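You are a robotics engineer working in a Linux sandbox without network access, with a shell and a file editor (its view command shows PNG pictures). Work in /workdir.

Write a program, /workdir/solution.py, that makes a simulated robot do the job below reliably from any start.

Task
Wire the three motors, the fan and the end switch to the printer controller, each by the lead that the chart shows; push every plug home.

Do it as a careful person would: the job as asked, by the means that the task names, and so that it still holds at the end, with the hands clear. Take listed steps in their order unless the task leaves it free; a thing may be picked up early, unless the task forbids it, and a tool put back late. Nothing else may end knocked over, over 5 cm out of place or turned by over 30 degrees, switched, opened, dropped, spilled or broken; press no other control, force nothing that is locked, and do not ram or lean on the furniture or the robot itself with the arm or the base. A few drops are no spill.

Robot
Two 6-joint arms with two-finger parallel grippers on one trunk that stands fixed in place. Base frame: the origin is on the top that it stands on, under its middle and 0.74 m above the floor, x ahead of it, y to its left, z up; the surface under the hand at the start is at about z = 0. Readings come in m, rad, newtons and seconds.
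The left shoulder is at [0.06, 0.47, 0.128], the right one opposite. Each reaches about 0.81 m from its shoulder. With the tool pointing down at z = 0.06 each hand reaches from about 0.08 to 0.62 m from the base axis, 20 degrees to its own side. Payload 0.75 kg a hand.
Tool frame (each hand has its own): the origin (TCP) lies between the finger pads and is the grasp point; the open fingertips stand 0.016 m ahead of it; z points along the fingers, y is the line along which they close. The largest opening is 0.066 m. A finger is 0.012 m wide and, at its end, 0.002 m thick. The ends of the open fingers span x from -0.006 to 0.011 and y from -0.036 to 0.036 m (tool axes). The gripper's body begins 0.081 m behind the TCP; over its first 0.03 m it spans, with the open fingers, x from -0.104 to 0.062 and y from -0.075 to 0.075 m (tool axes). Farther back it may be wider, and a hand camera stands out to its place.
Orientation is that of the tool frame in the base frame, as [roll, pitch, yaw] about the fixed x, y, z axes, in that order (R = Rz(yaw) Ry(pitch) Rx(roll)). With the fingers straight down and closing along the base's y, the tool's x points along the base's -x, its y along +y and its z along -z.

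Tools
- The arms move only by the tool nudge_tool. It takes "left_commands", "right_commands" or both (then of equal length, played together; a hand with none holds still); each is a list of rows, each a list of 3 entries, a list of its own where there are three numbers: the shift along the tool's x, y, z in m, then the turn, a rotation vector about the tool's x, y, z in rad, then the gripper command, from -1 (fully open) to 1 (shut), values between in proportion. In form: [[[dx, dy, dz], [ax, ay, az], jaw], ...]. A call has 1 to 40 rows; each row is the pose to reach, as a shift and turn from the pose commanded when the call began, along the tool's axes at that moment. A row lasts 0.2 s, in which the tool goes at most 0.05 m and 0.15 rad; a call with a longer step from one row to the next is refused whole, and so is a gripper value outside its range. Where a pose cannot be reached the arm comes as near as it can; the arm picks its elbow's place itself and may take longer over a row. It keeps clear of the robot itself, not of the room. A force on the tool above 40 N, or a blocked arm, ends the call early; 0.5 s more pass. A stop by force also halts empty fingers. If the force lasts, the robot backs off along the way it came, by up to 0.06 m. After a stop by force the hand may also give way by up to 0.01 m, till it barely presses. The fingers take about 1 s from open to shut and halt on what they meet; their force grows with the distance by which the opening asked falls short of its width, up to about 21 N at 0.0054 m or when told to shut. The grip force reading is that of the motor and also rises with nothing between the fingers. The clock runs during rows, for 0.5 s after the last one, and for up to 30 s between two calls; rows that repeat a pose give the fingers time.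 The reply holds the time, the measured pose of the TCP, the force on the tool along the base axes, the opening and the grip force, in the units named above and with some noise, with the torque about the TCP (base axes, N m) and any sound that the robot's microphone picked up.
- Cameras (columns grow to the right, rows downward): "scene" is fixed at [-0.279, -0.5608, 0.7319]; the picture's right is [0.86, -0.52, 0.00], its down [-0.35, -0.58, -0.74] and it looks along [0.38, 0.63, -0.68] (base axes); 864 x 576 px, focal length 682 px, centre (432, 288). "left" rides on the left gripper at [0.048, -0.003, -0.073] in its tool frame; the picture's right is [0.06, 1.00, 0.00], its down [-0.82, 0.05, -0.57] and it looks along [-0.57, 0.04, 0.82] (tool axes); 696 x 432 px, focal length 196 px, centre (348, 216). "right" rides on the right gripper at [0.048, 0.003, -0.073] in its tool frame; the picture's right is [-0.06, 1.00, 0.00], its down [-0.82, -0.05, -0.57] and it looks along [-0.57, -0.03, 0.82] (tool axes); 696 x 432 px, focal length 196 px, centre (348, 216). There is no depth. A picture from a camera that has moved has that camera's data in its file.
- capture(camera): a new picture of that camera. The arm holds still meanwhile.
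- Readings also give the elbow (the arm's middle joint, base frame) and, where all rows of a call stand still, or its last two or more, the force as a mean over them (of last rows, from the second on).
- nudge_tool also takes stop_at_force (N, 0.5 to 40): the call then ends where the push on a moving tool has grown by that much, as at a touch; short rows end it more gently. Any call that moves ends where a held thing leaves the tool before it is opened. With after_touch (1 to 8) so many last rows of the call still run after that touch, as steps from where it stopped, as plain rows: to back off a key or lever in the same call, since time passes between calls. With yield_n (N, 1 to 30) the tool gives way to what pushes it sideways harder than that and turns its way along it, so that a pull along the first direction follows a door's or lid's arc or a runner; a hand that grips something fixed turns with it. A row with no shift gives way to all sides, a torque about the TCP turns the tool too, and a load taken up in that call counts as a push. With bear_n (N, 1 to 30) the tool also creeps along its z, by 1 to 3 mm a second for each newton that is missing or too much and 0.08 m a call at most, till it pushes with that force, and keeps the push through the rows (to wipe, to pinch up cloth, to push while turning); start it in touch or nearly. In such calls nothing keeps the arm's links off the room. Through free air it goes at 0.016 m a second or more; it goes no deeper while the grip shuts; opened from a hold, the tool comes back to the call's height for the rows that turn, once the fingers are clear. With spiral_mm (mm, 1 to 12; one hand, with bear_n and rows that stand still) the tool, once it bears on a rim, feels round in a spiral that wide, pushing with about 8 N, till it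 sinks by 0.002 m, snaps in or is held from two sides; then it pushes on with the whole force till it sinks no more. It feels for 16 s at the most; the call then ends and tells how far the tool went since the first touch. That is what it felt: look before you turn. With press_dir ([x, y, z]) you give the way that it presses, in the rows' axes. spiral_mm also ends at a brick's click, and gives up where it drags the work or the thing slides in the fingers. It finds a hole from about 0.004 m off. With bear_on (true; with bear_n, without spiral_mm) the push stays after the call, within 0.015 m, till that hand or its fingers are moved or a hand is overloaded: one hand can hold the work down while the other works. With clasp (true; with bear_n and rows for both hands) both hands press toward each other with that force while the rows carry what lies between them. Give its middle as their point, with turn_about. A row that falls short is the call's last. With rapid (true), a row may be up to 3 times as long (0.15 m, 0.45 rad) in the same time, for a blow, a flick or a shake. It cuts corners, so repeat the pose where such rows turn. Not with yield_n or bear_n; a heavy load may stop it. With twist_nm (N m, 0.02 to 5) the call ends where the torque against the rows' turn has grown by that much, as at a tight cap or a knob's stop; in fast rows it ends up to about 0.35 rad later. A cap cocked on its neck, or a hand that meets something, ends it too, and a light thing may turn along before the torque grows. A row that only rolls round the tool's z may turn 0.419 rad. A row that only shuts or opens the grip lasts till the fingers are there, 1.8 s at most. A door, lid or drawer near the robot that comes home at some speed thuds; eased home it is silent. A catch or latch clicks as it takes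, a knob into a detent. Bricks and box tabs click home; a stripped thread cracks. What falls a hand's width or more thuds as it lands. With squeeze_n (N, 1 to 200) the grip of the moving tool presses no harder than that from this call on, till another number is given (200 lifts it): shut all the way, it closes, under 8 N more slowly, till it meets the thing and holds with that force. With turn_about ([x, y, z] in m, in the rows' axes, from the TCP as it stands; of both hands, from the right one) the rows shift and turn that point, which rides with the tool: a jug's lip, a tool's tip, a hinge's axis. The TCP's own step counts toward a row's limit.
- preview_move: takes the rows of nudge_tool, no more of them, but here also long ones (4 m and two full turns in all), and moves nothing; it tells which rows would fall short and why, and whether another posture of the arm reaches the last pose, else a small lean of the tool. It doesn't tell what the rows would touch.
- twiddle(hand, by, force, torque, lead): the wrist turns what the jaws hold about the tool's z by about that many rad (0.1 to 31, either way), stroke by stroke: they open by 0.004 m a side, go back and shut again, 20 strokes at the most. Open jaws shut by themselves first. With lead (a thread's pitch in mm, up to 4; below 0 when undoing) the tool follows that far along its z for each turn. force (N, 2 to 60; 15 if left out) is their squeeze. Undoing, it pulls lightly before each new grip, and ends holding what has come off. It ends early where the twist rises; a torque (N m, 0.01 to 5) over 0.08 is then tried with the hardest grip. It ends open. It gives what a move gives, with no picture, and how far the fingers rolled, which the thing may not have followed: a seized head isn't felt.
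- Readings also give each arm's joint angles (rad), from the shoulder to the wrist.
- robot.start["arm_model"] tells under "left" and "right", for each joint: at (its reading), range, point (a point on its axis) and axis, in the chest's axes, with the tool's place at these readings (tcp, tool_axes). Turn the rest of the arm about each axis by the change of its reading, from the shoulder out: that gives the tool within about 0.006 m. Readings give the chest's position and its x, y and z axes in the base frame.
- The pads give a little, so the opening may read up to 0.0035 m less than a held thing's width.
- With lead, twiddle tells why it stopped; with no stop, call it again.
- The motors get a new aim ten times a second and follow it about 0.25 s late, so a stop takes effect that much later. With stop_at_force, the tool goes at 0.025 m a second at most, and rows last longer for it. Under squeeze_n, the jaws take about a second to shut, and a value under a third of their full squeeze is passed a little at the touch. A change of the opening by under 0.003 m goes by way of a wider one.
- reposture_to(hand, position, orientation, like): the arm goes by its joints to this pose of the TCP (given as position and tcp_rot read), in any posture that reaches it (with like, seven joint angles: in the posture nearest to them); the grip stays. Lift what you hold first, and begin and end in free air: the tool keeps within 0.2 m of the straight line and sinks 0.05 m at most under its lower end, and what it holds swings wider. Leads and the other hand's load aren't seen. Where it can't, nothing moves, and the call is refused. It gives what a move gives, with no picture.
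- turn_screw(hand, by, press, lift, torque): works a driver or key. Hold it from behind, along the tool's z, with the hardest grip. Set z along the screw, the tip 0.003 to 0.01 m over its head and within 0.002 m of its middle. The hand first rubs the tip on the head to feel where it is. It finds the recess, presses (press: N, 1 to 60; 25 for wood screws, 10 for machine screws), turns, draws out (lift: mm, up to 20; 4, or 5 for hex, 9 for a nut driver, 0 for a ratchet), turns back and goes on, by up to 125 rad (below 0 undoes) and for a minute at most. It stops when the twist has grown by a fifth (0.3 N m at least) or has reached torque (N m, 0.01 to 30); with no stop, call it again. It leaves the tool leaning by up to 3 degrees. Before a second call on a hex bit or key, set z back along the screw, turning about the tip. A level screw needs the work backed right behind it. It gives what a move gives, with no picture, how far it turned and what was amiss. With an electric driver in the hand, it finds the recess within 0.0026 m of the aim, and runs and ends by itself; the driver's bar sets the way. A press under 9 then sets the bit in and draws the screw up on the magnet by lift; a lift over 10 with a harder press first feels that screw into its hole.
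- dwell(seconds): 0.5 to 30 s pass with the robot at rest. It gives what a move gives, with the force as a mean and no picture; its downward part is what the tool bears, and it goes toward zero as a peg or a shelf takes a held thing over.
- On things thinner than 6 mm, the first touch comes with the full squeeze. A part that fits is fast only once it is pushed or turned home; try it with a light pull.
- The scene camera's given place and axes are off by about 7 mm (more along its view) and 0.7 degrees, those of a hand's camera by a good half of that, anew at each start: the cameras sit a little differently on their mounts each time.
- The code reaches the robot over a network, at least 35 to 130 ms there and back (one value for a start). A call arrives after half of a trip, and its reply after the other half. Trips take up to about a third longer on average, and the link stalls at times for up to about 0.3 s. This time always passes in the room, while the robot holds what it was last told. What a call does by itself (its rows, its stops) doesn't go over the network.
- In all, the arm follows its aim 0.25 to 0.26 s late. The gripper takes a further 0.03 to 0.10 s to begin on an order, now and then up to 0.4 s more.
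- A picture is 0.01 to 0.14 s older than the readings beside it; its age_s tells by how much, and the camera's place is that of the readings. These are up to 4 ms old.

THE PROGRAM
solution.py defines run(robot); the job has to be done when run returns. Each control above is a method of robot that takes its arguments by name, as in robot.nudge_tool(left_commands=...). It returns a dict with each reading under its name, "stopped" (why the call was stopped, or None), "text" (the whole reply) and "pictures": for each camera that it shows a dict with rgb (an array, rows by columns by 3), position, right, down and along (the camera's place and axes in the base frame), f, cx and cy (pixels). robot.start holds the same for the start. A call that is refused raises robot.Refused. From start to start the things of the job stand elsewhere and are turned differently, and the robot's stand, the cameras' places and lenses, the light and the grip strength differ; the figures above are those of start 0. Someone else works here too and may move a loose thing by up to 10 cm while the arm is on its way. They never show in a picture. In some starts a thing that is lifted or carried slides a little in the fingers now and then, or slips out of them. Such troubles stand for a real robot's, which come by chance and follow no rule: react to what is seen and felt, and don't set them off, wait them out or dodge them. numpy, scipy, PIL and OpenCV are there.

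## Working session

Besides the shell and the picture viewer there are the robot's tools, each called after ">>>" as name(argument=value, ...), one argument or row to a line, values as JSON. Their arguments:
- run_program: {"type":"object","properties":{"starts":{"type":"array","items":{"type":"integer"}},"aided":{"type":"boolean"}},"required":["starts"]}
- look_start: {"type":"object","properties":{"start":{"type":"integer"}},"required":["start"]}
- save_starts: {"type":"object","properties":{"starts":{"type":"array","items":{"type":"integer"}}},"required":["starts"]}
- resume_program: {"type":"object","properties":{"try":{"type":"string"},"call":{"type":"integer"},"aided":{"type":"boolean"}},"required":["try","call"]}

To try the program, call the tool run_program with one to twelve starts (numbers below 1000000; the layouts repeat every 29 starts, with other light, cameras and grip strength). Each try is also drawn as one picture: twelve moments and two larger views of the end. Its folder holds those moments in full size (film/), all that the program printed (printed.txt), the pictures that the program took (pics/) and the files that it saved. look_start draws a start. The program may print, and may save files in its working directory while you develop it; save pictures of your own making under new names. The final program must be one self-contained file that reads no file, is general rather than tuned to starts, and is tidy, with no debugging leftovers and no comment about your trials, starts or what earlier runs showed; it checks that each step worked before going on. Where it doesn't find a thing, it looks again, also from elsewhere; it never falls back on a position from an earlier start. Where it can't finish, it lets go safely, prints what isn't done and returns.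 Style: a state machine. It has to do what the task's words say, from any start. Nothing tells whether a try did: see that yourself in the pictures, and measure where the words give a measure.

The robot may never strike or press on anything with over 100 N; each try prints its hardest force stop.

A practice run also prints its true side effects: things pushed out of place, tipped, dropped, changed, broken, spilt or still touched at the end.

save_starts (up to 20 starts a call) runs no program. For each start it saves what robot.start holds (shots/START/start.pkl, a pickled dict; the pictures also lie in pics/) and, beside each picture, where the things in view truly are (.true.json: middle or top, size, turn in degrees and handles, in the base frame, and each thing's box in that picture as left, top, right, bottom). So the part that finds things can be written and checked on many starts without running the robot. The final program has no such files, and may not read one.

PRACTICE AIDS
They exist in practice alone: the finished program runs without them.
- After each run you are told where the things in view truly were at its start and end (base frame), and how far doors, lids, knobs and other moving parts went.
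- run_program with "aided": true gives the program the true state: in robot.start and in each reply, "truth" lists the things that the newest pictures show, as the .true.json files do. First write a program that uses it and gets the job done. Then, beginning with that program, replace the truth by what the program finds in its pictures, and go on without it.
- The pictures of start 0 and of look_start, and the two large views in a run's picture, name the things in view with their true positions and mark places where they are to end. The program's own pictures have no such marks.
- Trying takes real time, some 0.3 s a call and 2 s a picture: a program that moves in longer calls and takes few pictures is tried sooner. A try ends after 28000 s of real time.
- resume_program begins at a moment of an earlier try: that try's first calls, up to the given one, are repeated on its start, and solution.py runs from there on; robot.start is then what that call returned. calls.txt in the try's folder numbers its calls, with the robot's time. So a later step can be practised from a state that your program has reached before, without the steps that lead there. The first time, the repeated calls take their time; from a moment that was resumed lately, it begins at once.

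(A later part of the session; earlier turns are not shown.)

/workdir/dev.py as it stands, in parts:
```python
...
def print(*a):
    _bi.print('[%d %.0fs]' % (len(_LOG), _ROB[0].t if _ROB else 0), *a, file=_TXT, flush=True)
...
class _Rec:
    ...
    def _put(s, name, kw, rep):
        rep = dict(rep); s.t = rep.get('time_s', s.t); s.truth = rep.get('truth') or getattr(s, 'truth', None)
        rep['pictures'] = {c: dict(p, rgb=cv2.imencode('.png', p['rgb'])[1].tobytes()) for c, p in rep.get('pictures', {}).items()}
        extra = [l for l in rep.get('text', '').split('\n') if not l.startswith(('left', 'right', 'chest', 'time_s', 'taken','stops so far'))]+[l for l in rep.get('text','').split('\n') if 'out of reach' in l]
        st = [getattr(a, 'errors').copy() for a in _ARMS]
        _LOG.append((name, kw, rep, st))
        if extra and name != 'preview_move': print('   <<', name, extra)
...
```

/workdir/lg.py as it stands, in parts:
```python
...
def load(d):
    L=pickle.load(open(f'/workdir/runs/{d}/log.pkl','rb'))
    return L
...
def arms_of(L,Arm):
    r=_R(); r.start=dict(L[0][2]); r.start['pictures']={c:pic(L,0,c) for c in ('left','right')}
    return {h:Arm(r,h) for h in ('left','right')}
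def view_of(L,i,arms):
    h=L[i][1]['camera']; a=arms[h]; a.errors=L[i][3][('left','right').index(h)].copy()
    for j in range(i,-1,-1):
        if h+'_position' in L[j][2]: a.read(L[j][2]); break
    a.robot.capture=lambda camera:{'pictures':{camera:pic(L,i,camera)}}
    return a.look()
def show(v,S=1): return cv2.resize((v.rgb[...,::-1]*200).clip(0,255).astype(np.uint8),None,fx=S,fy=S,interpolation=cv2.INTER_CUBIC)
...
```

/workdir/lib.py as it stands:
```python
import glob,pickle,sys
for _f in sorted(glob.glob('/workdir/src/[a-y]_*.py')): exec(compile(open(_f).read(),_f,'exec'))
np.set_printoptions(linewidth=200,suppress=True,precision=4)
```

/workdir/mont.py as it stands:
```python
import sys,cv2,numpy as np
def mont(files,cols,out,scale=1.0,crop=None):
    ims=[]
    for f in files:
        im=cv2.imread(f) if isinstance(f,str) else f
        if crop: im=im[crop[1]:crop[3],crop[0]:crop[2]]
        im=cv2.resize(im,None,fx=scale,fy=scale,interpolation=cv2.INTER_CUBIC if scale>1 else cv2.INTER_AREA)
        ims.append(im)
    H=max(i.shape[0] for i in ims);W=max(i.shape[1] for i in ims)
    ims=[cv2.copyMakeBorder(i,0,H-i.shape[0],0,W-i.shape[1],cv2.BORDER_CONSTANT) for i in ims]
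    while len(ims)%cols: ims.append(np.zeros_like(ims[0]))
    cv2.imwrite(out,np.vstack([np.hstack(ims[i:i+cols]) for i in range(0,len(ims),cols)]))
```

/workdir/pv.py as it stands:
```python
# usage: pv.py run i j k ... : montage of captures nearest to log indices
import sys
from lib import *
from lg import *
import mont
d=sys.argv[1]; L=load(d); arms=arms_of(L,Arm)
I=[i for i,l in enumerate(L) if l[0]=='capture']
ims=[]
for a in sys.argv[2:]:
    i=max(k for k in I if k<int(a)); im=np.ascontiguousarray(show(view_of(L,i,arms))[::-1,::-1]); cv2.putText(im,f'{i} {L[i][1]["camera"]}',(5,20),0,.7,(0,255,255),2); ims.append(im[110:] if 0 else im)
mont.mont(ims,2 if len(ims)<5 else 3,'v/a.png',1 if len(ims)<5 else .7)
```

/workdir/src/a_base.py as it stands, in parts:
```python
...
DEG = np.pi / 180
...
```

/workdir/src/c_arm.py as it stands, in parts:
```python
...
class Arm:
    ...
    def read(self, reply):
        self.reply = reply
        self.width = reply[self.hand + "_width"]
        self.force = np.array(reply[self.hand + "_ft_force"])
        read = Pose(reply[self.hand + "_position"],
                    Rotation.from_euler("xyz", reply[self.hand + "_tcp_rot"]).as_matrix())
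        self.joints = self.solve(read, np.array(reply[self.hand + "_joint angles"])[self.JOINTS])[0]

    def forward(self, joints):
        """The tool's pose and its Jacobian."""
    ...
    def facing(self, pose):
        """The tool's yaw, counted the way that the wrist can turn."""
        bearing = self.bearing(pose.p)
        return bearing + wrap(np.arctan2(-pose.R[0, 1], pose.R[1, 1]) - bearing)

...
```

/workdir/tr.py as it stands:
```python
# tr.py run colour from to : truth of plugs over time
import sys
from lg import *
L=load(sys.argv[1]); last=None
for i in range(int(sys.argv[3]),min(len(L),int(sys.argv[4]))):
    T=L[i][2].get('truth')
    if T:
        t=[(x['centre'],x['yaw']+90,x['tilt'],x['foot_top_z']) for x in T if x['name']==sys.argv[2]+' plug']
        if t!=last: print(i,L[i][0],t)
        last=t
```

```bash
cd /workdir && cat > sm.py <<'E'
# sm.py NNN : one-line summaries of a batch
import sys,glob,re,collections
for d in sorted(glob.glob(f'/workdir/runs/{sys.argv[1]}_*'),key=lambda d:int(d.split('start')[1])):
    try: T=open(d+'/notes.txt').read().split('\n')
    except Exception: print(d,'no notes'); continue
    c=collections.Counter(re.findall(r'== (\w+)','\n'.join(T)))
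    q=[''.join(w[0] for w in re.findall(r"'(\w+)'",l.split('}')[1])) for l in T if "{0:" in l]
    print(d.split('/')[-1],*q[:1],*[f'{k}={c[k]}' for k in ('pick','lay','tug','insert','press','recover') if c[k]],'tries=%d'%sum(' touch' in l for l in T),'snaps=%d'%sum('snap' in l for l in T),T[-3][:70])
    G=collections.defaultdict(list)
    for l in T:
        m=re.match(r'\[(\d+) \d+s\]\s*(.*)',l)
        if m and ('setback' in l or ('heard' in l and 'snap' not in l) or 'passed its limit' in l or 'out of reach' in l):
            G[re.sub(r'stopped in row \d+ \(\w+ hand\): |setback: |the |<< nudge_tool ','',m[2])[:58]].append(m[1])
        elif 'Error' in l: print('    ',l[:150])
    for k,v in G.items(): print('    ',k,'@',','.join(v[:6]),'...'*(len(v)>6))
E
python sm.py 012 | tail -52; sed -n '/^\[98 /,/^\[112 /p' runs/012_start1/notes.txt | cut -c1-110;  sed -n '/^\[147 /,/^\[156 /p' runs/012_start1/notes.txt | cut -c1-110
```

```text
     fingers didn't close on cable @ 270,299,328,357,386,415 ...
     ['heard: pop'] @ 475,605,1182 
     ['force on tool passed its limit at 63 N (readings are fro @ 936 
     right hand was stopped: force on tool passed its limit at  @ 936 
     right hand was stopped: arm was blocked; commanded pose is @ 1045,1351 
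012_start3 rypgbr pick=20 lay=13 tug=29 insert=13 recover=24 tries=13 snaps=12 [1536 2285s] Not plugged in: X port, Y port
     lead can't be lifted aside @ 100 
     right hand has no way to [ 0.22 -0.15  0.2 ] @ 179 
     right hand was stopped: arm was blocked; commanded pose is @ 293 
     fingers didn't close on cable @ 320,346,372,398,424,805 ...
     ['heard: pop'] @ 469,982,1073,1140 
     left hand was stopped: arm was blocked; commanded pose is  @ 673,721,1045,1112 
012_start4 rypgrb pick=29 lay=16 tug=29 insert=15 recover=31 tries=14 snaps=12 [1858 2564s] Not plugged in: Y port, STOP port, FAN port, fan
     right hand was stopped: arm was blocked; commanded pose is @ 148,738,1135 
     right hand was stopped: arm was blocked (hand on something @ 198 
     fingers didn't close on plug alone @ 426,485,547,606 
     fingers didn't close on cable @ 637,666,765,792,820,846 ...
     purple lead can't be taken anywhere @ 931,1068 
     ['heard: pop'] @ 1096,1456,1773 
     left hand was stopped: arm was blocked; commanded pose is  @ 1407,1457,1572,1832 
012_start6 rypgbr pick=12 lay=5 tug=11 insert=8 recover=39 tries=8 snaps=8 
     left hand was stopped: arm was blocked; commanded pose is  @ 346 
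     fingers didn't close on cable @ 376,409,438,467,496,525 ...
     ['heard: pop'] @ 614,714 
     right hand was stopped: arm was blocked; commanded pose is @ 655,759 
     left hand has no way to [0.22 0.15 0.2 ] @ 790,794,798,802,806,810 ...
     left hand has no way to [0.44 0.52 0.22] @ 850,854,858,862,866,870 ...
012_start7 rypgrb pick=19 lay=9 tug=12 insert=15 recover=12 tries=14 snaps=13 [1148 1530s] Not plugged in: Y port
     ['force on tool passed its limit at 60 N (readings are fro @ 86 
     left hand was stopped: force on tool passed its limit at 6 @ 86 
     right hand was stopped: arm was blocked; commanded pose is @ 288 
     ['heard: pop'] @ 313,933,1022,1109 
     fingers didn't close on cable @ 316,786,815,844,873,902 
     left hand was stopped: arm was blocked; commanded pose is  @ 607,656,972,1081 
     ["right hand out of reach, approached as far as arm can: r @ 704 
012_start8 rypgbr pick=9 lay=4 tug=2 insert=5 recover=39 tries=5 snaps=5 
     ['force on tool passed its limit at 50 N (readings are fro @ 93 
     left hand was stopped: force on tool passed its limit at 5 @ 93 
     right hand was stopped: arm was blocked; commanded pose is @ 251 
     ['heard: pop'] @ 277 
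     fingers didn't close on cable @ 279 
     right hand has no way to [ 0.22 -0.15  0.2 ] @ 406 
     right hand has no way to [ 0.22 -0.36  0.2 ] @ 410,414,418,422,426,430 ...
012_start9 rypgbr pick=17 lay=5 tug=25 insert=14 recover=28 tries=13 snaps=12 [1429 2031s] Not plugged in: Z port, Y port
     left hand was stopped: arm was blocked; commanded pose is  @ 320,770,819 
     fingers didn't close on cable @ 350,379,408,437,466,495 ...
     ['heard: pop'] @ 555,632 
     right hand was stopped: arm was blocked; commanded pose is @ 602,672 
     green lead can't be taken anywhere @ 703 
     blue lead can't be taken anywhere @ 1108 
     ['heard: thud', 'held thing left tool; commanded pose is n @ 1272 
     left hand was stopped: held thing left tool; commanded pos @ 1272 
```

```bash
cd /workdir && cat > nt.sh <<'E'
# nt.sh run from to [width]
awk -v a=$2 -v b=$3 '{n=substr($1,2)+0} n>=a && n<=b' /workdir/runs/$1/notes.txt | sed 's/ [0-9]*s\]/]/; s/  */ /g; s/\(\.[0-9][0-9][0-9]\)[0-9]*/\1/g' | cut -c1-${4:-120}
E
sh nt.sh 012_start1 96 110; echo; sh nt.sh 012_start1 147 155; echo; sh nt.sh 012_start2 133 141;  echo; sh nt.sh 012_start9 312 321; grep -h -B1 'blocked' runs/012_*/notes.txt | grep -v 'blocked\|^--' | awk '{print $3,$4}' | sort | uniq -c; grep -h 'pop' -B4 runs/012_start9/notes.txt | cut -c1-100 | head
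```

```text
[96] held [ 1.905 -0.45 13.797] [-0.05 -0.289 0.377] 0.999 -0.300
[96] tip [ 2.544 0.452 -1.417] 20.089
[96] socket [-0.114 -0.127 0.112] 0.999
[99] aim [-2.41 0.771 -0.053]
[100] touch [0.27 1.243 0.036] [-2.4 -6.1 2.9]
[101] push 4 [ 1.521 1.193 -0.415] [-5.3 -2.8 1.4]
[102] push 7 [ 2.825 0.567 -0.343] [-6.6 0.8 2.2]
[103] push 10 [ 4.439 0.36 -0.435] [-9.5 3.4 5.4]
[104] << nudge_tool ['heard: snap']
[104] push 13 [ 8.427 -0.03 -0.551] [-12.8 -0.5 -0.9]
[105] push 16 [ 8.603 -0.05 -0.638] [-17.7 -0.9 -1. ]
[106] << nudge_tool ['stopped in row 5 (right hand): the arm was blocked; the commanded pose is now the measured one']
[106] setback: the right hand was stopped: stopped in row 5 (right hand): the arm was blocked; the commanded pose is now
[106] == recover ['yellow'] 6 right
[107] << nudge_tool ["stopped in row 2 (right hand): the force on the tool changed by as much as was asked; the commande
[110] == choose ['yellow'] 6 right

[149] aim [-26.009 10.115 -1.593]
[152] aim [-25.798 8.712 -1.788]
[153] touch [-25.728 11.044 -1.723] [-25.2 -12.7 3.1]
[154] << nudge_tool ['stopped in row 3 (right hand): the arm was blocked; the commanded pose is now the measured one']
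[154] setback: the right hand was stopped: stopped in row 3 (right hand): the arm was blocked; the commanded pose is now
[154] == recover ['yellow'] 6 right

[133] touch [ 0.047 -2.298 0.699] [-2.7 2. 1.2]
[134] push 4 [ 0.109 -2.491 0.639] [-6.8 7.4 -0.1]
[135] push 7 [ 0.161 -2.496 0.554] [-11.1 2.7 1.5]
[136] push 10 [ 0.145 -2.928 0.329] [-10.1 -4. 1.7]
[137] push 13 [ 0.553 -2.999 -0.546] [-14.6 -1.1 -1.9]
[138] push 16 [ 0.553 -2.553 -0.645] [-16.6 -3. -1. ]
[139] << nudge_tool ['heard: snap']
[139] push 19 [ 7.884 0.404 -1.159] [-16. -5.7 -0.1]
[140] << nudge_tool ['stopped in row 1 (left hand): the arm was blocked; the commanded pose is now the measured one']
[140] setback: the left hand was stopped: stopped in row 1 (left hand): the arm was blocked; the commanded pose is now t
[140] == recover ['blue'] 4 left
[141] << nudge_tool ["stopped in row 2 (left hand): the force on the tool changed by as much as was asked; the commanded

[313] aim [-1.458 0.441 0.663]
[314] touch [ 0.84 -0.228 -0.67 ] [-2.4 7.9 1.8]
[315] push 4 [ 1.858 -0.252 -0.759] [-6.3 7.5 -0.5]
[316] push 7 [ 2.635 -0.171 -0.687] [-9.9 7.7 0.4]
[317] push 10 [ 4.804 -0.124 -0.734] [-11.2 -4.2 3.5]
[318] << nudge_tool ['heard: snap']
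[318] push 13 [ 8.486 0.31 -0.477] [-14.8 5. -0.3]
[319] push 16 [ 8.5 0.136 -0.46 ] [-17.3 -7.8 3.6]
[320] << nudge_tool ['stopped in row 5 (left hand): the arm was blocked; the commanded pose is now the measured one']
[320] setback: the left hand was stopped: stopped in row 5 (left hand): the arm was blocked; the commanded pose is now t
[320] == recover ['green'] 3 left
[321] << nudge_tool ["stopped in row 2 (left hand): the force on the tool changed by as much as was asked; the commanded
      5 == release
      2 push 13
     27 push 16
      1 push 19
      3 push 4
      2 push 7
      1 touch [-25.728
      1 touch [-26.159
[546 765s] plugs [<green 0.283 0.072 z6.7 yaw85 s0.29>] [(0.0, False)]
[546 765s] == tug ['green'] 3 left
[552 777s] at [-0.034  0.324 -1.048] [ 0.8 -1.5  2.6]
[553 778s] width 0.001 [-1.2  3.5  2.1]
[555 781s]    << nudge_tool ['heard: pop']
--
[621 870s] plugs [<green 0.284 0.075 z5.8 yaw83 s0.31>] [(0.0, False)]
[621 870s] == tug ['green'] 3 right
[629 886s] at [ 0.385 -0.049  0.276] [-0.8 -0.5  2.1]
[630 888s] width 0.0013 [ 0.8 -1.9  2.5]
```

```bash
cd /workdir && sh nt.sh 012_start7 62 92 150; echo; sh nt.sh 012_start8 72 96 150; echo; sh nt.sh 012_start2 915 940 150; grep -h -A3 '== tug' runs/012_*/notes.txt | grep width | awk '{print $4}' | sort -n | uniq -c | tr '\n' ';'
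```

```text
[67] plugs [<red 0.097 0.004 z6.2 yaw-3 s0.77>, <red 0.092 -0.077 z6.0 yaw-5 s0.76>] [(0.0, True), (0.0, True)]
[67] == pick ['red'] None left
[71] near <red 0.098 0.006 z7.0 yaw-3 s0.86> (0.0, False)
[77] at [0.084 0.114 0.009] [-1.1 -1.7 3.3]
[78] width 0.014 [-0.4 1. 4.2]
[79] held [2.773 0.414 9.731] [ 0.253 -0.504 -2.657] 0.984 -0.252
[81] == set_aside ['red'] None left
[86] << nudge_tool ['stopped in row 40 (left hand): the force on the tool passed its limit at 60 N (the readings are from after the stop); the command
[86] setback: the left hand was stopped: stopped in row 40 (left hand): the force on the tool passed its limit at 60 N (the readings are from after th
[86] == recover ['yellow'] None left
[87] << nudge_tool ["stopped in row 2 (left hand): the force on the tool changed by as much as was asked; the commanded pose now lies on the row's lin
[90] == choose ['yellow'] None left

[73] plugs [<red 0.193 0.013 z8.2 yaw4 s0.86 EDGE>, <red 0.211 -0.193 z6.0 yaw-26 s0.85>] [(0.0, False), (0.0, False)]
[73] == pick ['red'] None right
[78] near <red 0.194 0.014 z6.9 yaw6 s0.85> (0.0, False)
[83] at [ 0.583 -0.385 0.348] [-1.3 -0.8 2.3]
[84] width 0.015 [-0.6 -0.9 4.6]
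[85] held [ 1.052 -0.616 10.234] [-0.321 1.489 6.253] 0.999 -0.266
[87] == set_aside ['red'] None left
[93] << nudge_tool ['stopped in row 3 (left hand): the force on the tool passed its limit at 50 N (the readings are from after the stop); the commande
[93] setback: the left hand was stopped: stopped in row 3 (left hand): the force on the tool passed its limit at 50 N (the readings are from after the
[93] == recover ['yellow'] None left

[915] push 19 [ 7.903 -0.34 0.214] [-21.3 -3.7 -1.4]
[915] == release ['yellow'] 8 right
[919] home 8 [ 0.362 -0.134 0.073] 0.999
[919] == choose ['yellow'] 8 right
[922] plugs [<green 0.430 -0.442 z6.0 yaw61 s0.82>, <green 0.571 -0.593 z5.5 yaw9 s0.72>] [(0.0, False), (0.0, False)]
[922] == pick ['green'] 3 right
[925] near <green 0.430 -0.441 z5.5 yaw61 s0.80> (0.0, False)
[930] at [ 0.163 -1.58 0.177] [ 1.1 -0.5 2.4]
[931] width 0.015 [ 0.3 -0.2 5. ]
[932] held [ 3.634 -0.194 13.19 ] [-1.06 1.96 61.355] 0.999 -0.292
[934] tip [ 4.427 0.148 -1.234] 22.124
[934] == carry ['green'] 3 right
[936] << nudge_tool ['stopped in row 17 (right hand): the force on the tool passed its limit at 63 N (the readings are from after the stop); the comma
[936] setback: the right hand was stopped: stopped in row 17 (right hand): the force on the tool passed its limit at 63 N (the readings are from after
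[936] == recover ['green'] 3 right
[937] << nudge_tool ["stopped in row 5 (right hand): the force on the tool changed by as much as was asked; the commanded pose now lies on the row's l
[940] == choose ['green'] 3 right
     37 0.0;     15 0.0001;     10 0.0002;      5 0.0003;      4 0.0004;      6 0.0005;      6 0.0006;      3 0.0007;      4 0.0008;      3 0.0009;      2 0.001;      2 0.0011;      3 0.0012;      2 0.0013;      1 0.0014;      2 0.0015;      1 0.0016;      2 0.0017;      1 0.0018;      1 0.002;      2 0.0021;      2 0.0022;      1 0.0023;      3 0.0024;      2 0.0025;      2 0.0026;      1 0.0027;      1 0.0067;      1 0.0075;      2 0.0089;      1 0.0091;      1 0.0092;      2 0.0096;      1 0.0098;      1 0.0101;      2 0.0102;      4 0.0104;      1 0.0107;      1 0.0111;      1 0.0184;
```

```bash
cd /workdir && cat > st.py <<'E'
# st.py run from to : arm states per call
import sys
from lib import *
from lg import *
L=load(sys.argv[1]); arms=arms_of(L,Arm)
for i in range(int(sys.argv[2]),int(sys.argv[3])+1):
    n,kw,r,_=L[i]
    if n=='nudge_tool':
        h=[k for k in kw if 'commands' in k][0].split('_')[0]; a=arms[h]; a.read(r); P=a.forward(a.joints)[0]
        print(i,h,len(kw[h+'_commands']),P.p.round(3),'face %.0f'%(a.facing(P)/DEG),'z',P.R[:,2].round(2),'q',a.joints.round(2),'F',a.force,'w',a.width,r[h+'_finger_force'])
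    elif n=='preview_move': print(i,'preview',r['text'][:200])
    else: print(i,n,kw)
E
python st.py 012_start7 83 87; python st.py 012_start8 90 94; python st.py 012_start2 933 937; python st.py 012_start3 97 100; python st.py 012_start3 174 180;  python st.py 012_start8 400 406; python st.py 012_start6 784 790
```

```text
83 preview every row is in reach
84 left 40 [0.325 0.347 0.566] face -25 z [ 0.91 -0.42 -0.05] q [ 0.44 -0.7   1.62 -0.01  0.7   0.04] F [ 2. -1.  5.] w 0.0149 25.1
85 left 40 [0.562 0.585 0.086] face 26 z [ 0.12 -0.   -0.99] q [-0.24  0.52  1.3   0.03  1.21  0.21] F [-1.2 -0.7  3.9] w 0.0149 25.2
86 left 6 [0.561 0.585 0.079] face 26 z [ 0.12 -0.   -0.99] q [-0.24  0.53  1.31  0.03  1.19  0.2 ] F [-4.9 -1.5 -3. ] w 0.0149 24.9
87 left 2 [0.561 0.585 0.08 ] face 25 z [ 0.11 -0.   -0.99] q [-0.24  0.53  1.31  0.03  1.2   0.2 ] F [-0.9 -0.3 -1.7] w 0.0149 24.9
90 left 40 [0.328 0.346 0.569] face -24 z [ 0.91 -0.41 -0.05] q [ 0.46 -0.68  1.61 -0.06  0.7   0.04] F [ 2.7 -2.   4.4] w 0.0151 32.6
91 left 39 [0.572 0.588 0.064] face 23 z [ 0.19  0.08 -0.98] q [-0.21  0.53  1.38 -0.05  1.04  0.21] F [-34.9  -9.3   2.3] w 0.0151 32.9
92 left 4 [0.576 0.584 0.06 ] face 24 z [ 0.22  0.08 -0.97] q [-0.2   0.53  1.4  -0.05  0.99  0.24] F [-5.4 -0.3 -0.4] w 0.0151 33.3
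93 left 4 [0.576 0.585 0.031] face 24 z [ 0.21  0.09 -0.97] q [-0.2   0.56  1.44 -0.05  0.92  0.24] F [1.6 0.2 3. ] w 0.0151 32.7
94 left 2 [0.574 0.585 0.031] face 24 z [ 0.21  0.09 -0.97] q [-0.2   0.56  1.44 -0.05  0.92  0.24] F [-5.8 -1.6 -0.8] w 0.0151 32.9
933 right 8 [ 0.422 -0.452  0.069] face 58 z [ 0.15  0.32 -0.93] q [-0.14  0.09  2.07  0.44  0.92 -1.4 ] F [ 0.4  0.4 -5.5] w 0.015 30.4
934 preview every row is in reach
935 right 27 [ 0.323 -0.192  0.091] face 18 z [ 0.32  0.07 -0.94] q [ 0.93  0.03  2.05 -0.3   0.82  0.77] F [0.2 1.1 5.5] w 0.015 31.0
936 right 9 [ 0.281 -0.192  0.08 ] face 18 z [ 0.33  0.08 -0.94] q [ 1.04 -0.03  2.17 -0.35  0.79  0.93] F [-0.8 -2.4 -1.3] w 0.015 30.9
937 right 2 [ 0.28  -0.193  0.08 ] face 18 z [ 0.33  0.08 -0.94] q [ 1.04 -0.03  2.17 -0.35  0.79  0.93] F [-0.4 -0.4 -0.6] w 0.015 30.8
97 left 8 [0.163 0.052 0.062] face -146 z [-0.14 -0.03 -0.99] q [ 1.26  0.36  1.66  0.16  1.14 -1.35] F [-0.2 -1.2 -4.6] w 0.015 32.6
98 preview every row is in reach
99 left 19 [0.198 0.052 0.146] face -70 z [ 0.12 -0.29 -0.95] q [ 1.27  0.1   1.75 -0.04  0.97  0.06] F [ 2.3 -7.6 -0.5] w 0.0149 33.4
100 left 10 [0.196 0.05  0.029] face -70 z [ 0.11 -0.29 -0.95] q [ 1.27  0.28  1.94 -0.03  0.6   0.07] F [-0.5 -0.5  2.8] w 0.0149 33.3
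174 right 2 [ 0.185 -0.239  0.022] face 179 z [-0.21 -0.02 -0.98] q [ 0.95  0.04  2.3   0.2   0.95 -2.3 ] F [-0.1 -0.6  1.8] w 0.0148 32.9
175 right 2 [ 0.184 -0.238  0.022] face 179 z [-0.21 -0.01 -0.98] q [ 0.95  0.04  2.3   0.21  0.95 -2.31] F [-1.4 -0.8 -0.5] w 0.0148 32.7
176 right 3 [ 0.184 -0.238  0.022] face 179 z [-0.21 -0.01 -0.98] q [ 0.95  0.04  2.3   0.21  0.95 -2.31] F [0.3 0.6 1.2] w 0.0256 0.1
177 right 4 [ 0.183 -0.239  0.093] face 180 z [-0.22 -0.01 -0.98] q [ 0.95 -0.12  2.19  0.18  1.21 -2.26] F [ 1.2  0.5 -4.9] w 0.0255 0.1
178 preview right hand would fall short: row 11 (row 11: joint 6 at its end (1 is at the shoulder); short by 0.004 m and 2.199 rad; another posture of the arm reaches the last pose)
179 right 2 [ 0.183 -0.239  0.093] face 180 z [-0.22 -0.01 -0.98] q [ 0.95 -0.12  2.19  0.18  1.21 -2.26] F [0.8 1.6 0.4] w 0.0255 0.0
180 right 3 [ 0.183 -0.239  0.093] face 180 z [-0.22 -0.01 -0.98] q [ 0.95 -0.12  2.19  0.18  1.21 -2.26] F [ 1.4  1.9 -0.8] w 0.0255 0.1
400 right 4 [ 0.189 -0.064  0.04 ] face 178 z [-0.79  0.01 -0.61] q [ 0.95  0.7   1.42  0.71  1.63 -2.34] F [1.2 1.5 2.7] w 0.0148 33.2
401 right 2 [ 0.189 -0.064  0.038] face 178 z [-0.8   0.02 -0.6 ] q [ 0.95  0.71  1.42  0.72  1.63 -2.34] F [0.9 1.9 1. ] w 0.0148 33.2
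402 right 2 [ 0.189 -0.064  0.038] face 178 z [-0.8   0.02 -0.61] q [ 0.95  0.71  1.42  0.72  1.63 -2.34] F [1.2 0.7 1.1] w 0.0148 33.2
403 right 3 [ 0.189 -0.064  0.038] face 178 z [-0.8   0.02 -0.61] q [ 0.95  0.71  1.42  0.72  1.63 -2.34] F [ 0.9 -0.1  0.8] w 0.0257 0.0
404 right 4 [ 0.189 -0.067  0.106] face 179 z [-0.8   0.   -0.61] q [ 0.95  0.6   1.37  0.72  1.76 -2.24] F [-0.3  0.7 -4.6] w 0.0257 0.0
405 preview right hand would fall short: row 10 (row 10: joint 6 at its end (1 is at the shoulder); short by 0.005 m and 2.251 rad; another posture of the arm reaches the last pose)
406 right 2 [ 0.189 -0.067  0.107] face 179 z [-0.79  0.   -0.61] q [ 0.95  0.59  1.37  0.72  1.76 -2.24] F [0.9 1.3 1.3] w 0.0257 0.2
784 left 4 [0.189 0.246 0.024] face -182 z [-0.52 -0.   -0.85] q [ 0.77  0.19  2.19  0.4   1.21 -2.64] F [ 1.4 -1.   2.7] w 0.0148 33.5
785 left 2 [0.189 0.246 0.02 ] face -181 z [-0.52 -0.   -0.85] q [ 0.76  0.2   2.19  0.4   1.19 -2.64] F [-1.9  2.   0.8] w 0.0148 33.1
786 left 2 [0.189 0.246 0.02 ] face -181 z [-0.52 -0.   -0.85] q [ 0.76  0.2   2.19  0.4   1.19 -2.64] F [-1.8  1.8  1.2] w 0.0148 32.9
787 left 3 [0.189 0.246 0.02 ] face -181 z [-0.52 -0.   -0.85] q [ 0.76  0.2   2.19  0.4   1.19 -2.64] F [-1.4  2.   0.3] w 0.0257 0.1
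788 left 4 [0.188 0.247 0.089] face -182 z [-0.52  0.   -0.85] q [ 0.77  0.05  2.11  0.37  1.41 -2.55] F [ 0.8  0.3 -4. ] w 0.0257 0.2
789 preview left hand would fall short: row 11 (row 11: joint 6 at its end (1 is at the shoulder); short by 0.003 m and 2.269 rad; another posture of the arm reaches the last pose)
790 left 2 [0.188 0.247 0.089] face -182 z [-0.52  0.   -0.85] q [ 0.77  0.05  2.11  0.37  1.41 -2.55] F [ 1.9 -0.2  0.3] w 0.0257 0.0
```

```bash
cd /workdir && cat > fl.sh <<'E'
# fl.sh run from to : compact flow
sh /workdir/nt.sh $1 $2 $3 200 | grep -v ' push\| aim\| touch\|socket \[\|== choose\|== pick\|== carry\|== release\|== recover\|] at \|] down\|carried\|as was asked\|snap\|== lay' | sed 's/\[\x27[a-z]*\x27\]//; s/ 0\.999//' | cut -c1-${4:-135}
E
sh fl.sh 012_start8 290 404; echo; sh fl.sh 012_start4 385 490;
```

```text
[296] plugs [<purple 0.273 -0.034 z5.3 yaw33 s0.57>] [(0.0, True)]
[296] == tug  5 right
[305] width 0.002 [ 0. -0.1 2.7]
[308] lay at [ 0.198 -0.032 0.006] 0.0
[320] plugs [<purple 0.183 -0.017 z5.2 yaw51 s0.80>] [(0.0, False)]
[323] near <purple 0.183 -0.017 z6.0 yaw50 s0.75> (0.0, False)
[329] width 0.014 [-0.9 -0.9 5. ]
[330] held [ 1.743 -0.5 13.503] [-1.338 2.18 49.776] 0.992 -0.295
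[332] tip [ 2.562 0.537 -1.635] 22.554
[335] == insert  5 right
[338] held [ 1.797 -0.428 13.245] [-0.15 0.073 1.617] 0.922 -0.292
[338] tip [ 2.725 0.433 -1.841] 22.827
[352] << nudge_tool ['stopped in row 1 (right hand): the arm was blocked; the commanded pose is now the measured one']
[355] home 5 [-0.668 0.065 0.097]
[360] plugs [<green 0.161 0.119 z6.2 yaw-25 s0.87>, <green 0.196 0.192 z5.9 yaw-25 s0.85>] [(0.0, False), (0.0, False)]
[363] near <green 0.161 0.120 z6.7 yaw-25 s0.78> (0.0, False)
[369] width 0.014 [ 1. -0.7 4. ]
[370] held [ 2.92 -0.663 12.515] [ 0.032 1.512 -24.695] 0.940 -0.276
[373] lay at [ 0.19 -0.03 0.006] 0.0
[385] plugs [<green 0.194 -0.027 z8.2 yaw-22 s0.83 EDGE>, <green 0.200 0.194 z6.0 yaw19 s0.79>] [(0.0, False), (0.0, False)]
[388] near <green 0.193 -0.025 z6.1 yaw-23 s0.63> (0.0, False)
[394] width 0.014 [0.4 2.1 7. ]
[395] held [ 1.92 -0.8 14.607] [ -8.764 -47.234 -23.889] 0.775 -0.316
[397] tip [-2.292 -0.881 0.488] -47.674
[398] lay at [ 0.174 -0.061 0.006] 0.0

[395] lay at [ 0.158 -0.137 0.006] -25.000
[417] plugs [<yellow 0.172 -0.131 z7.2 yaw66 s0.67>, <yellow 0.286 0.003 z6.1 yaw79 s0.41>] [(0.0, False), (0.0, False)]
[420] near <yellow 0.172 -0.135 z9.7 yaw70 s0.54> (0.0, False)
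[426] width 0.018 [ 0.8 -0.9 4.3]
[426] setback: the fingers didn't close on the plug alone
[444] plugs [<yellow 0.173 -0.132 z6.9 yaw67 s0.66>, <yellow 0.286 0.002 z6.1 yaw80 s0.41>] [(0.0, True), (0.0, False)]
[444] == tug  8 right
[451] width 0.002 [1. 1.5 2.1]
[454] lay at [ 0.19 -0.189 0.006] 0.0
[476] plugs [<yellow 0.189 -0.188 z8.4 yaw12 s0.84 EDGE>, <yellow 0.285 0.001 z6.3 yaw80 s0.43>] [(0.0, False), (0.0, False)]
[479] near <yellow 0.190 -0.187 z9.5 yaw2 s0.55> (0.0, False)
[485] width 0.018 [-1.8 -3.2 3. ]
[485] setback: the fingers didn't close on the plug alone
```

```bash
cd /workdir && sh fl.sh 012_start1 1225 1556 110 | head -75
```

```text
[1228] plugs [<red 0.266 0.543 z6.2 yaw169 s0.82>, <red 0.586 0.615 z5.9 yaw55 s0.59>] [(0.0, False), (0.0, Fa
[1231] near <red 0.268 0.543 z7.0 yaw169 s0.84> (0.0, False)
[1237] width 0.014 [1.5 0.2 5. ]
[1238] held [ 3.873 -0.886 12.531] [ -2.441 0.432 169.815] 0.922 -0.339
[1240] tip [ 4.89 0.822 -1.796] 21.717
[1243] == insert  2 left
[1246] held [ 3.863 -1.16 12.563] [-0.097 -0.17 -0.297] -0.339
[1246] tip [ 4.858 1.123 -1.794] 21.455
[1266] home 2 [0.311 0.241 0.088]
[1269] plugs [<red 0.416 0.420 z8.6 yaw46 s0.85 EDGE>] [(0.0, False)]
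[1272] near <red 0.417 0.421 z7.5 yaw41 s0.86> (0.0, False)
[1278] width 0.015 [ 0.2 -0.1 5.8]
[1279] held [ 1.703 -1.001 7.214] [ 0.848 -3.014 40.633] 0.960 -0.279
[1281] tip [-3.6 -0.972 -8.197] -12.770
[1282] lay at [0.19 0.25 0.006] 0.0
[1292] plugs [<red 0.191 0.263 z8.6 yaw-15 s0.83 EDGE>] [(0.0, False)]
[1295] near <red 0.193 0.260 z7.0 yaw17 s0.47> (0.0, False)
[1298] near <red 0.194 0.262 z6.5 yaw-51 s0.30> (0.0, False)
[1301] near <red 0.194 0.257 z7.1 yaw21 s0.63> (0.0, False)
[1304] near <red 0.193 0.262 z7.9 yaw-40 s0.24 EDGE> (0.0, False)
[1307] plugs [<red 0.191 0.263 z8.6 yaw-15 s0.84 EDGE>] [(0.0, False)]
[1307] == tug  0 left
[1314] width 0.0 [ 1.4 -0.8 9.4]
[1314] setback: the fingers didn't close on the cable
[1320] plugs [<red 0.185 0.282 z8.0 yaw-1 s0.65 EDGE>] [(0.0, False)]
[1323] near <red 0.186 0.280 z8.7 yaw2 s0.77> (0.0, False)
[1329] width 0.011 [ 0.6 -1.5 3.1]
[1330] held [ 2.847 -1.228 6.857] [91.138 0.141 0.979] -0.309
[1333] lay at [0.174 0.242 0.006] 0.0
[1346] plugs [<red 0.169 0.258 z6.1 yaw9 s0.84>] [(0.0, False)]
[1349] near <red 0.171 0.259 z8.2 yaw9 s0.66> (0.0, False)
[1355] width 0.010 [-0.8 -2.4 4.5]
[1356] held [ 4.957 -1.105 10.834] [89.93 4.863 9.749] -0.284
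[1359] lay at [0.23 0.258 0.006] 0.0
[1369] plugs [<red 0.222 0.250 z8.1 yaw-50 s0.82 EDGE>] [(0.0, False)]
[1372] near <red 0.223 0.251 z8.0 yaw-50 s0.80 EDGE> (0.0, False)
[1378] width 0.010 [ 2. -0.4 6. ]
[1379] held [ 2.714 -1.134 7.822] [ 84.314 -38.75 -38.595] 0.976 -0.318
[1382] lay at [0.174 0.242 0.006] 0.0
[1392] plugs [<red 0.180 0.258 z8.1 yaw-17 s0.73 EDGE>] [(0.0, False)]
[1395] near <red 0.182 0.257 z7.8 yaw-3 s0.30> (0.0, False)
[1401] width 0.017 [0.3 2.1 3.7]
[1401] setback: the fingers didn't close on the plug alone
[1407] plugs [<red 0.179 0.257 z8.0 yaw-18 s0.73 EDGE>] [(0.0, False)]
[1407] == tug  0 left
[1410] plugs [<red 0.179 0.257 z8.0 yaw-18 s0.73 EDGE>] [(0.0, True)]
[1410] == tug  0 left
[1417] width 0.0 [-0.9 4.2 17.1]
[1417] setback: the fingers didn't close on the cable
[1426] plugs [<red 0.175 0.283 z6.1 yaw3 s0.64>] [(0.0, False)]
[1429] near <red 0.179 0.284 z6.0 yaw3 s0.56> (0.0, False)
[1435] width 0.010 [-0.7 0. 2.8]
[1436] setback: no plug is seen between the fingers
[1445] plugs [<red 0.176 0.281 z8.3 yaw1 s0.85 EDGE>] [(0.0, False)]
[1445] == tug  0 left
[1452] width 0.001 [ 1.6 -3.1 7.6]
[1455] lay at [0.166 0.242 0.006] 0.0
[1465] plugs [<red 0.159 0.253 z7.7 yaw-17 s0.81 EDGE>] [(0.0, False)]
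[1468] near <red 0.160 0.252 z8.3 yaw-19 s0.83 EDGE> (0.0, False)
[1474] width 0.010 [-0.1 -2.4 4.4]
[1475] held [ 2.359 -1.13 8.496] [ 89.861 -15.237 -14.396] 0.971 -0.295
[1478] lay at [0.214 0.266 0.006] -25.000
[1488] plugs [<red 0.220 0.270 z7.9 yaw-53 s0.83 EDGE>] [(0.0, False)]
[1491] near <red 0.220 0.271 z8.7 yaw-53 s0.80 EDGE> (0.0, False)
[1497] width 0.010 [ 0.2 -0.3 3.7]
[1498] held [ 3.056 -1.089 7.517] [ 83.863 -40.993 -41.794] 0.992 -0.332
[1501] lay at [0.174 0.25 0.006] 0.0
[1511] plugs [<red 0.168 0.241 z8.0 yaw-60 s0.78 EDGE>] [(0.0, False)]
[1514] near <red 0.169 0.238 z9.0 yaw-61 s0.82 EDGE> (0.0, False)
[1520] width 0.010 [ 0.6 -0.6 3.1]
[1521] held [ 4.207 -1.132 7.512] [ 81.23 -47.333 -48.313] -0.325
[1524] lay at [0.206 0.261 0.006] -25.000
[1531] == check [] 0 left
[1534] home 1 [ 0.631 0.274 -0.002]
[1537] home 2 [0.143 0.241 0.054]
```

```bash
cd /workdir && OMP_NUM_THREADS=1 python pv.py 012_start1 1228 1272 1295 1323 1372 1491 && python tr.py 012_start1 red 1266 1530 | grep -v '^[0-9]* nudge_tool.*0\.0[4-9][0-9]\], .*\], ' | awk 'NR%3==0' | cut -c1-150 | head -30
```

```text
1284 nudge_tool [([0.189, 0.25, 0.019], 0.0, 64, [0.005, 0.033]), ([0.277, 0.13, 0.03], 180.0, 90, [0.024, 0.036])]
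1288 nudge_tool [([0.192, 0.261, 0.014], 20.0, 58, [-0.004, 0.033]), ([0.277, 0.13, 0.03], 180.0, 90, [0.024, 0.036])]
1313 nudge_tool [([0.192, 0.274, 0.014], 24.0, 61, [-0.004, 0.032]), ([0.277, 0.13, 0.03], 180.0, 90, [0.024, 0.036])]
1318 nudge_tool [([0.186, 0.282, 0.011], 13.0, 85, [-0.001, 0.022]), ([0.277, 0.13, 0.03], 180.0, 90, [0.024, 0.036])]
1335 nudge_tool [([0.175, 0.244, 0.021], 6.0, 87, [0.01, 0.032]), ([0.277, 0.13, 0.03], 180.0, 90, [0.024, 0.036])]
1339 nudge_tool [([0.17, 0.26, 0.01], 11.0, 90, [0.0, 0.02]), ([0.277, 0.13, 0.03], 180.0, 90, [0.024, 0.036])]
1356 preview_move [([0.171, 0.259, 0.008], 198.0, 90, [0.0, 0.016]), ([0.277, 0.13, 0.03], 180.0, 90, [0.024, 0.036])]
1361 nudge_tool [([0.23, 0.258, 0.017], 175.0, 88, [0.006, 0.028]), ([0.277, 0.13, 0.03], 180.0, 90, [0.024, 0.036])]
1364 nudge_tool [([0.225, 0.252, 0.009], 41.0, 87, [0.0, 0.018]), ([0.277, 0.13, 0.03], 180.0, 90, [0.024, 0.036])]
1379 preview_move [([0.224, 0.252, 0.008], 189.0, 90, [0.0, 0.016]), ([0.277, 0.13, 0.03], 180.0, 90, [0.024, 0.036])]
1384 nudge_tool [([0.176, 0.244, 0.019], -1.0, 90, [0.009, 0.029]), ([0.277, 0.13, 0.03], 180.0, 90, [0.024, 0.036])]
1388 nudge_tool [([0.18, 0.258, 0.015], 31.0, 60, [-0.004, 0.034]), ([0.276, 0.13, 0.03], 180.0, 90, [0.024, 0.036])]
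1414 nudge_tool [([0.178, 0.278, 0.01], 268.0, 100, [-0.002, 0.021]), ([0.276, 0.13, 0.03], 180.0, 90, [0.024, 0.036])]
1417 nudge_tool [([0.179, 0.275, 0.01], -82.0, 101, [-0.002, 0.022]), ([0.276, 0.13, 0.03], 180.0, 90, [0.024, 0.036])]
1434 nudge_tool [([0.177, 0.283, 0.009], 160.0, 90, [0.001, 0.017]), ([0.276, 0.13, 0.03], 180.0, 90, [0.024, 0.036])]
1451 nudge_tool [([0.177, 0.281, 0.009], 4.0, 90, [0.0, 0.018]), ([0.276, 0.13, 0.03], 180.0, 90, [0.024, 0.036])]
1460 nudge_tool [([0.168, 0.246, 0.008], 76.0, 89, [0.0, 0.017]), ([0.276, 0.13, 0.03], 180.0, 90, [0.024, 0.036])]
1474 capture [([0.161, 0.253, 0.008], 36.0, 90, [0.0, 0.016]), ([0.276, 0.13, 0.03], 180.0, 90, [0.024, 0.036])]
1480 nudge_tool [([0.215, 0.266, 0.017], -24.0, 89, [0.007, 0.028]), ([0.276, 0.13, 0.03], 180.0, 90, [0.024, 0.036])]
1484 nudge_tool [([0.221, 0.272, 0.008], 145.0, 90, [0.0, 0.016]), ([0.276, 0.13, 0.03], 180.0, 90, [0.024, 0.036])]
1498 preview_move [([0.221, 0.271, 0.008], -50.0, 90, [0.0, 0.016]), ([0.276, 0.13, 0.03], 180.0, 90, [0.024, 0.036])]
1503 nudge_tool [([0.175, 0.249, 0.021], 181.0, 91, [0.01, 0.031]), ([0.276, 0.13, 0.03], 180.0, 90, [0.024, 0.036])]
1507 nudge_tool [([0.171, 0.239, 0.008], 106.0, 90, [0.0, 0.016]), ([0.276, 0.13, 0.03], 180.0, 90, [0.024, 0.036])]
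1526 nudge_tool [([0.209, 0.262, 0.02], -27.0, 91, [0.01, 0.03]), ([0.276, 0.13, 0.03], 180.0, 90, [0.024, 0.036])]
1529 nudge_tool [([0.218, 0.271, 0.008], -56.0, 90, [0.0, 0.016]), ([0.276, 0.13, 0.03], 180.0, 90, [0.024, 0.036])]
```

View /workdir/v/a.png

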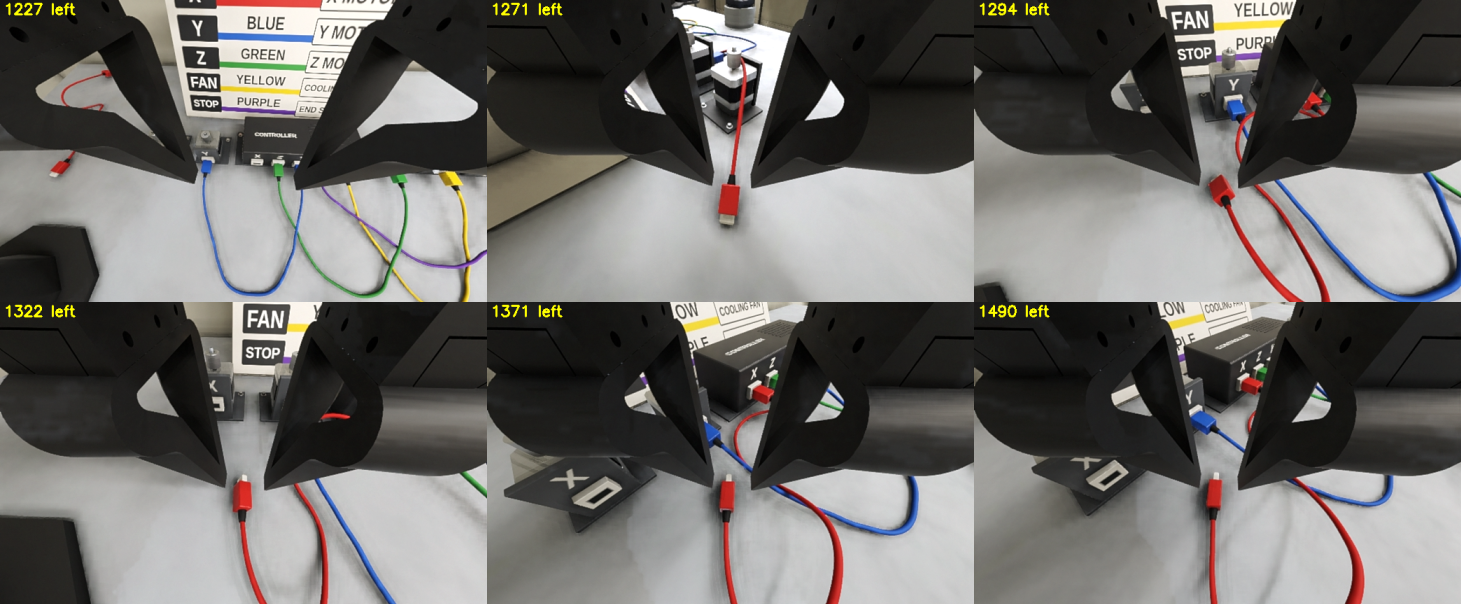

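```bash
cd /workdir && cat > pv.py <<'E'
# usage: pv.py run:i run:j ... : montage of the last captures before these log indices (c suffix: centre crop)
import sys
from lib import *
from lg import *
import mont
ims=[];cache={}
for a in sys.argv[1:]:
    if ':' in a: d,a=a.split(':')
    if d not in cache: L=load(d); cache={d:(L,arms_of(L,Arm))}
    L,arms=cache[d]
    i=max(k for k,l in enumerate(L) if l[0]=='capture' and k<int(a.rstrip('c'))); im=show(view_of(L,i,arms))[::-1,::-1]
    im=cv2.resize(im[172:,208:488],(336,312),interpolation=cv2.INTER_CUBIC) if a[-1]=='c' else cv2.resize(im[120:,12:684],(672,312))
    cv2.putText(im,f'{d[4:]} {i} {L[i][1]["camera"][0]}',(5,15),0,.5,(0,255,255),1); ims.append(im)
rows=[[]]
for im in ims:
    if sum(i.shape[1] for i in rows[-1])+im.shape[1]>1344: rows.append([])
    rows[-1].append(im)
mont.mont([np.hstack(r) for r in rows],1,'v/a.png')
E
OMP_NUM_THREADS=1 python pv.py 012_start4:420c 479c 012_start8:388c 395c; python tr.py 012_start4 yellow 415 426 | tail -2;  python tr.py 012_start8 green 386 396 | tail -2; sh fl.sh 012_start4 60 400 100 | grep -v 'held\|tip\|home\|width 0.01[45]' | head -50
```

```text
415 nudge_tool [([0.275, -0.028, 0.029], -6.0, 94, [0.021, 0.036]), ([0.168, -0.134, 0.01], 69.0, 90, [0.0, 0.02])]
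425 nudge_tool [([0.275, -0.028, 0.029], -6.0, 94, [0.021, 0.036]), ([0.17, -0.135, 0.01], 70.0, 90, [0.0, 0.02])]
386 nudge_tool [([0.199, 0.194, 0.006], 20.0, 90, [0.0, 0.012]), ([0.191, -0.027, 0.006], -25.0, 90, [0.0, 0.012])]
393 nudge_tool [([0.199, 0.194, 0.006], 20.0, 90, [0.0, 0.012]), ([0.191, -0.026, 0.006], -25.0, 90, [0.0, 0.012])]
[63] plugs [<red 0.163 -0.098 z6.1 yaw24 s0.85>, <red 0.195 -0.172 z6.0 yaw22 s0.83>] [(0.0, False),
[66] near <red 0.195 -0.172 z6.3 yaw23 s0.85> (0.0, False)
[76] lay at [0.182 0.054 0.006] 0.0
[88] plugs [<red 0.185 0.050 z5.7 yaw33 s0.85>, <red 0.171 -0.090 z6.5 yaw-53 s0.83>] [(0.0, False),
[91] near <red 0.185 0.050 z6.8 yaw32 s0.80> (0.0, False)
[100] == set_aside  None left
[118] plugs [<yellow 0.231 -0.267 z6.2 yaw-10 s0.80>, <yellow 0.216 -0.346 z6.3 yaw-10 s0.75>] [(0.0
[121] near <yellow 0.230 -0.268 z7.0 yaw-11 s0.86> (0.0, False)
[133] == insert  6 right
[148] << nudge_tool ['stopped in row 5 (right hand): the arm was blocked; the commanded pose is now 
[148] setback: the right hand was stopped: stopped in row 5 (right hand): the arm was blocked; the c
[167] plugs [<yellow 0.283 -0.002 z6.1 yaw88 s0.38>, <yellow 0.214 -0.334 z6.2 yaw-64 s0.86>] [(0.0,
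[170] near <yellow 0.214 -0.333 z7.2 yaw-63 s0.82> (0.0, False)
[182] == insert  6 right
[198] << nudge_tool ['stopped in row 3 (right hand): the arm was blocked (hand on something outside)
[198] setback: the right hand was stopped: stopped in row 3 (right hand): the arm was blocked (hand 
[217] plugs [<yellow 0.240 -0.071 z8.0 yaw61 s0.78 EDGE>, <yellow 0.284 -0.001 z6.6 yaw80 s0.43>] [(
[220] near <yellow 0.240 -0.072 z8.7 yaw62 s0.88 EDGE> (0.0, False)
[226] width 0.010 [-0.7 -0.3 4.6]
[230] lay at [ 0.182 -0.079 0.006] 0.0
[254] plugs [<yellow 0.182 -0.090 z7.9 yaw9 s0.80 EDGE>, <yellow 0.282 -0.031 z5.9 yaw-97 s0.34>] [(
[259] near <yellow 0.182 -0.089 z10.5 yaw10 s0.85 EDGE> (0.0, False)
[265] width 0.010 [0.6 2.1 5.7]
[269] lay at [ 0.182 -0.131 0.006] 0.0
[291] plugs [<yellow 0.182 -0.124 z8.2 yaw6 s0.85 EDGE>, <yellow 0.285 0.000 z6.4 yaw79 s0.42>] [(0.
[294] near <yellow 0.182 -0.124 z9.8 yaw6 s0.82 EDGE> (0.0, False)
[300] width 0.011 [-0.6 0.3 9.2]
[304] lay at [ 0.182 -0.166 0.006] 0.0
[326] plugs [<yellow 0.178 -0.150 z6.5 yaw-43 s0.82>, <yellow 0.285 0.002 z6.5 yaw79 s0.40>] [(0.0, 
[329] near <yellow 0.181 -0.157 z7.6 yaw-29 s0.47> (0.0, False)
[340] lay at [ 0.206 -0.124 0.006] 0.0
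[362] plugs [<yellow 0.210 -0.117 z7.6 yaw-31 s0.71>, <yellow 0.285 -0.000 z6.5 yaw77 s0.41>] [(0.0,
[365] near <yellow 0.212 -0.121 z8.9 yaw-9 s0.54> (0.0, False)
[368] near <yellow 0.210 -0.120 z7.8 yaw166 s0.26> (0.0, False)
[395] lay at [ 0.158 -0.137 0.006] -25.000
```

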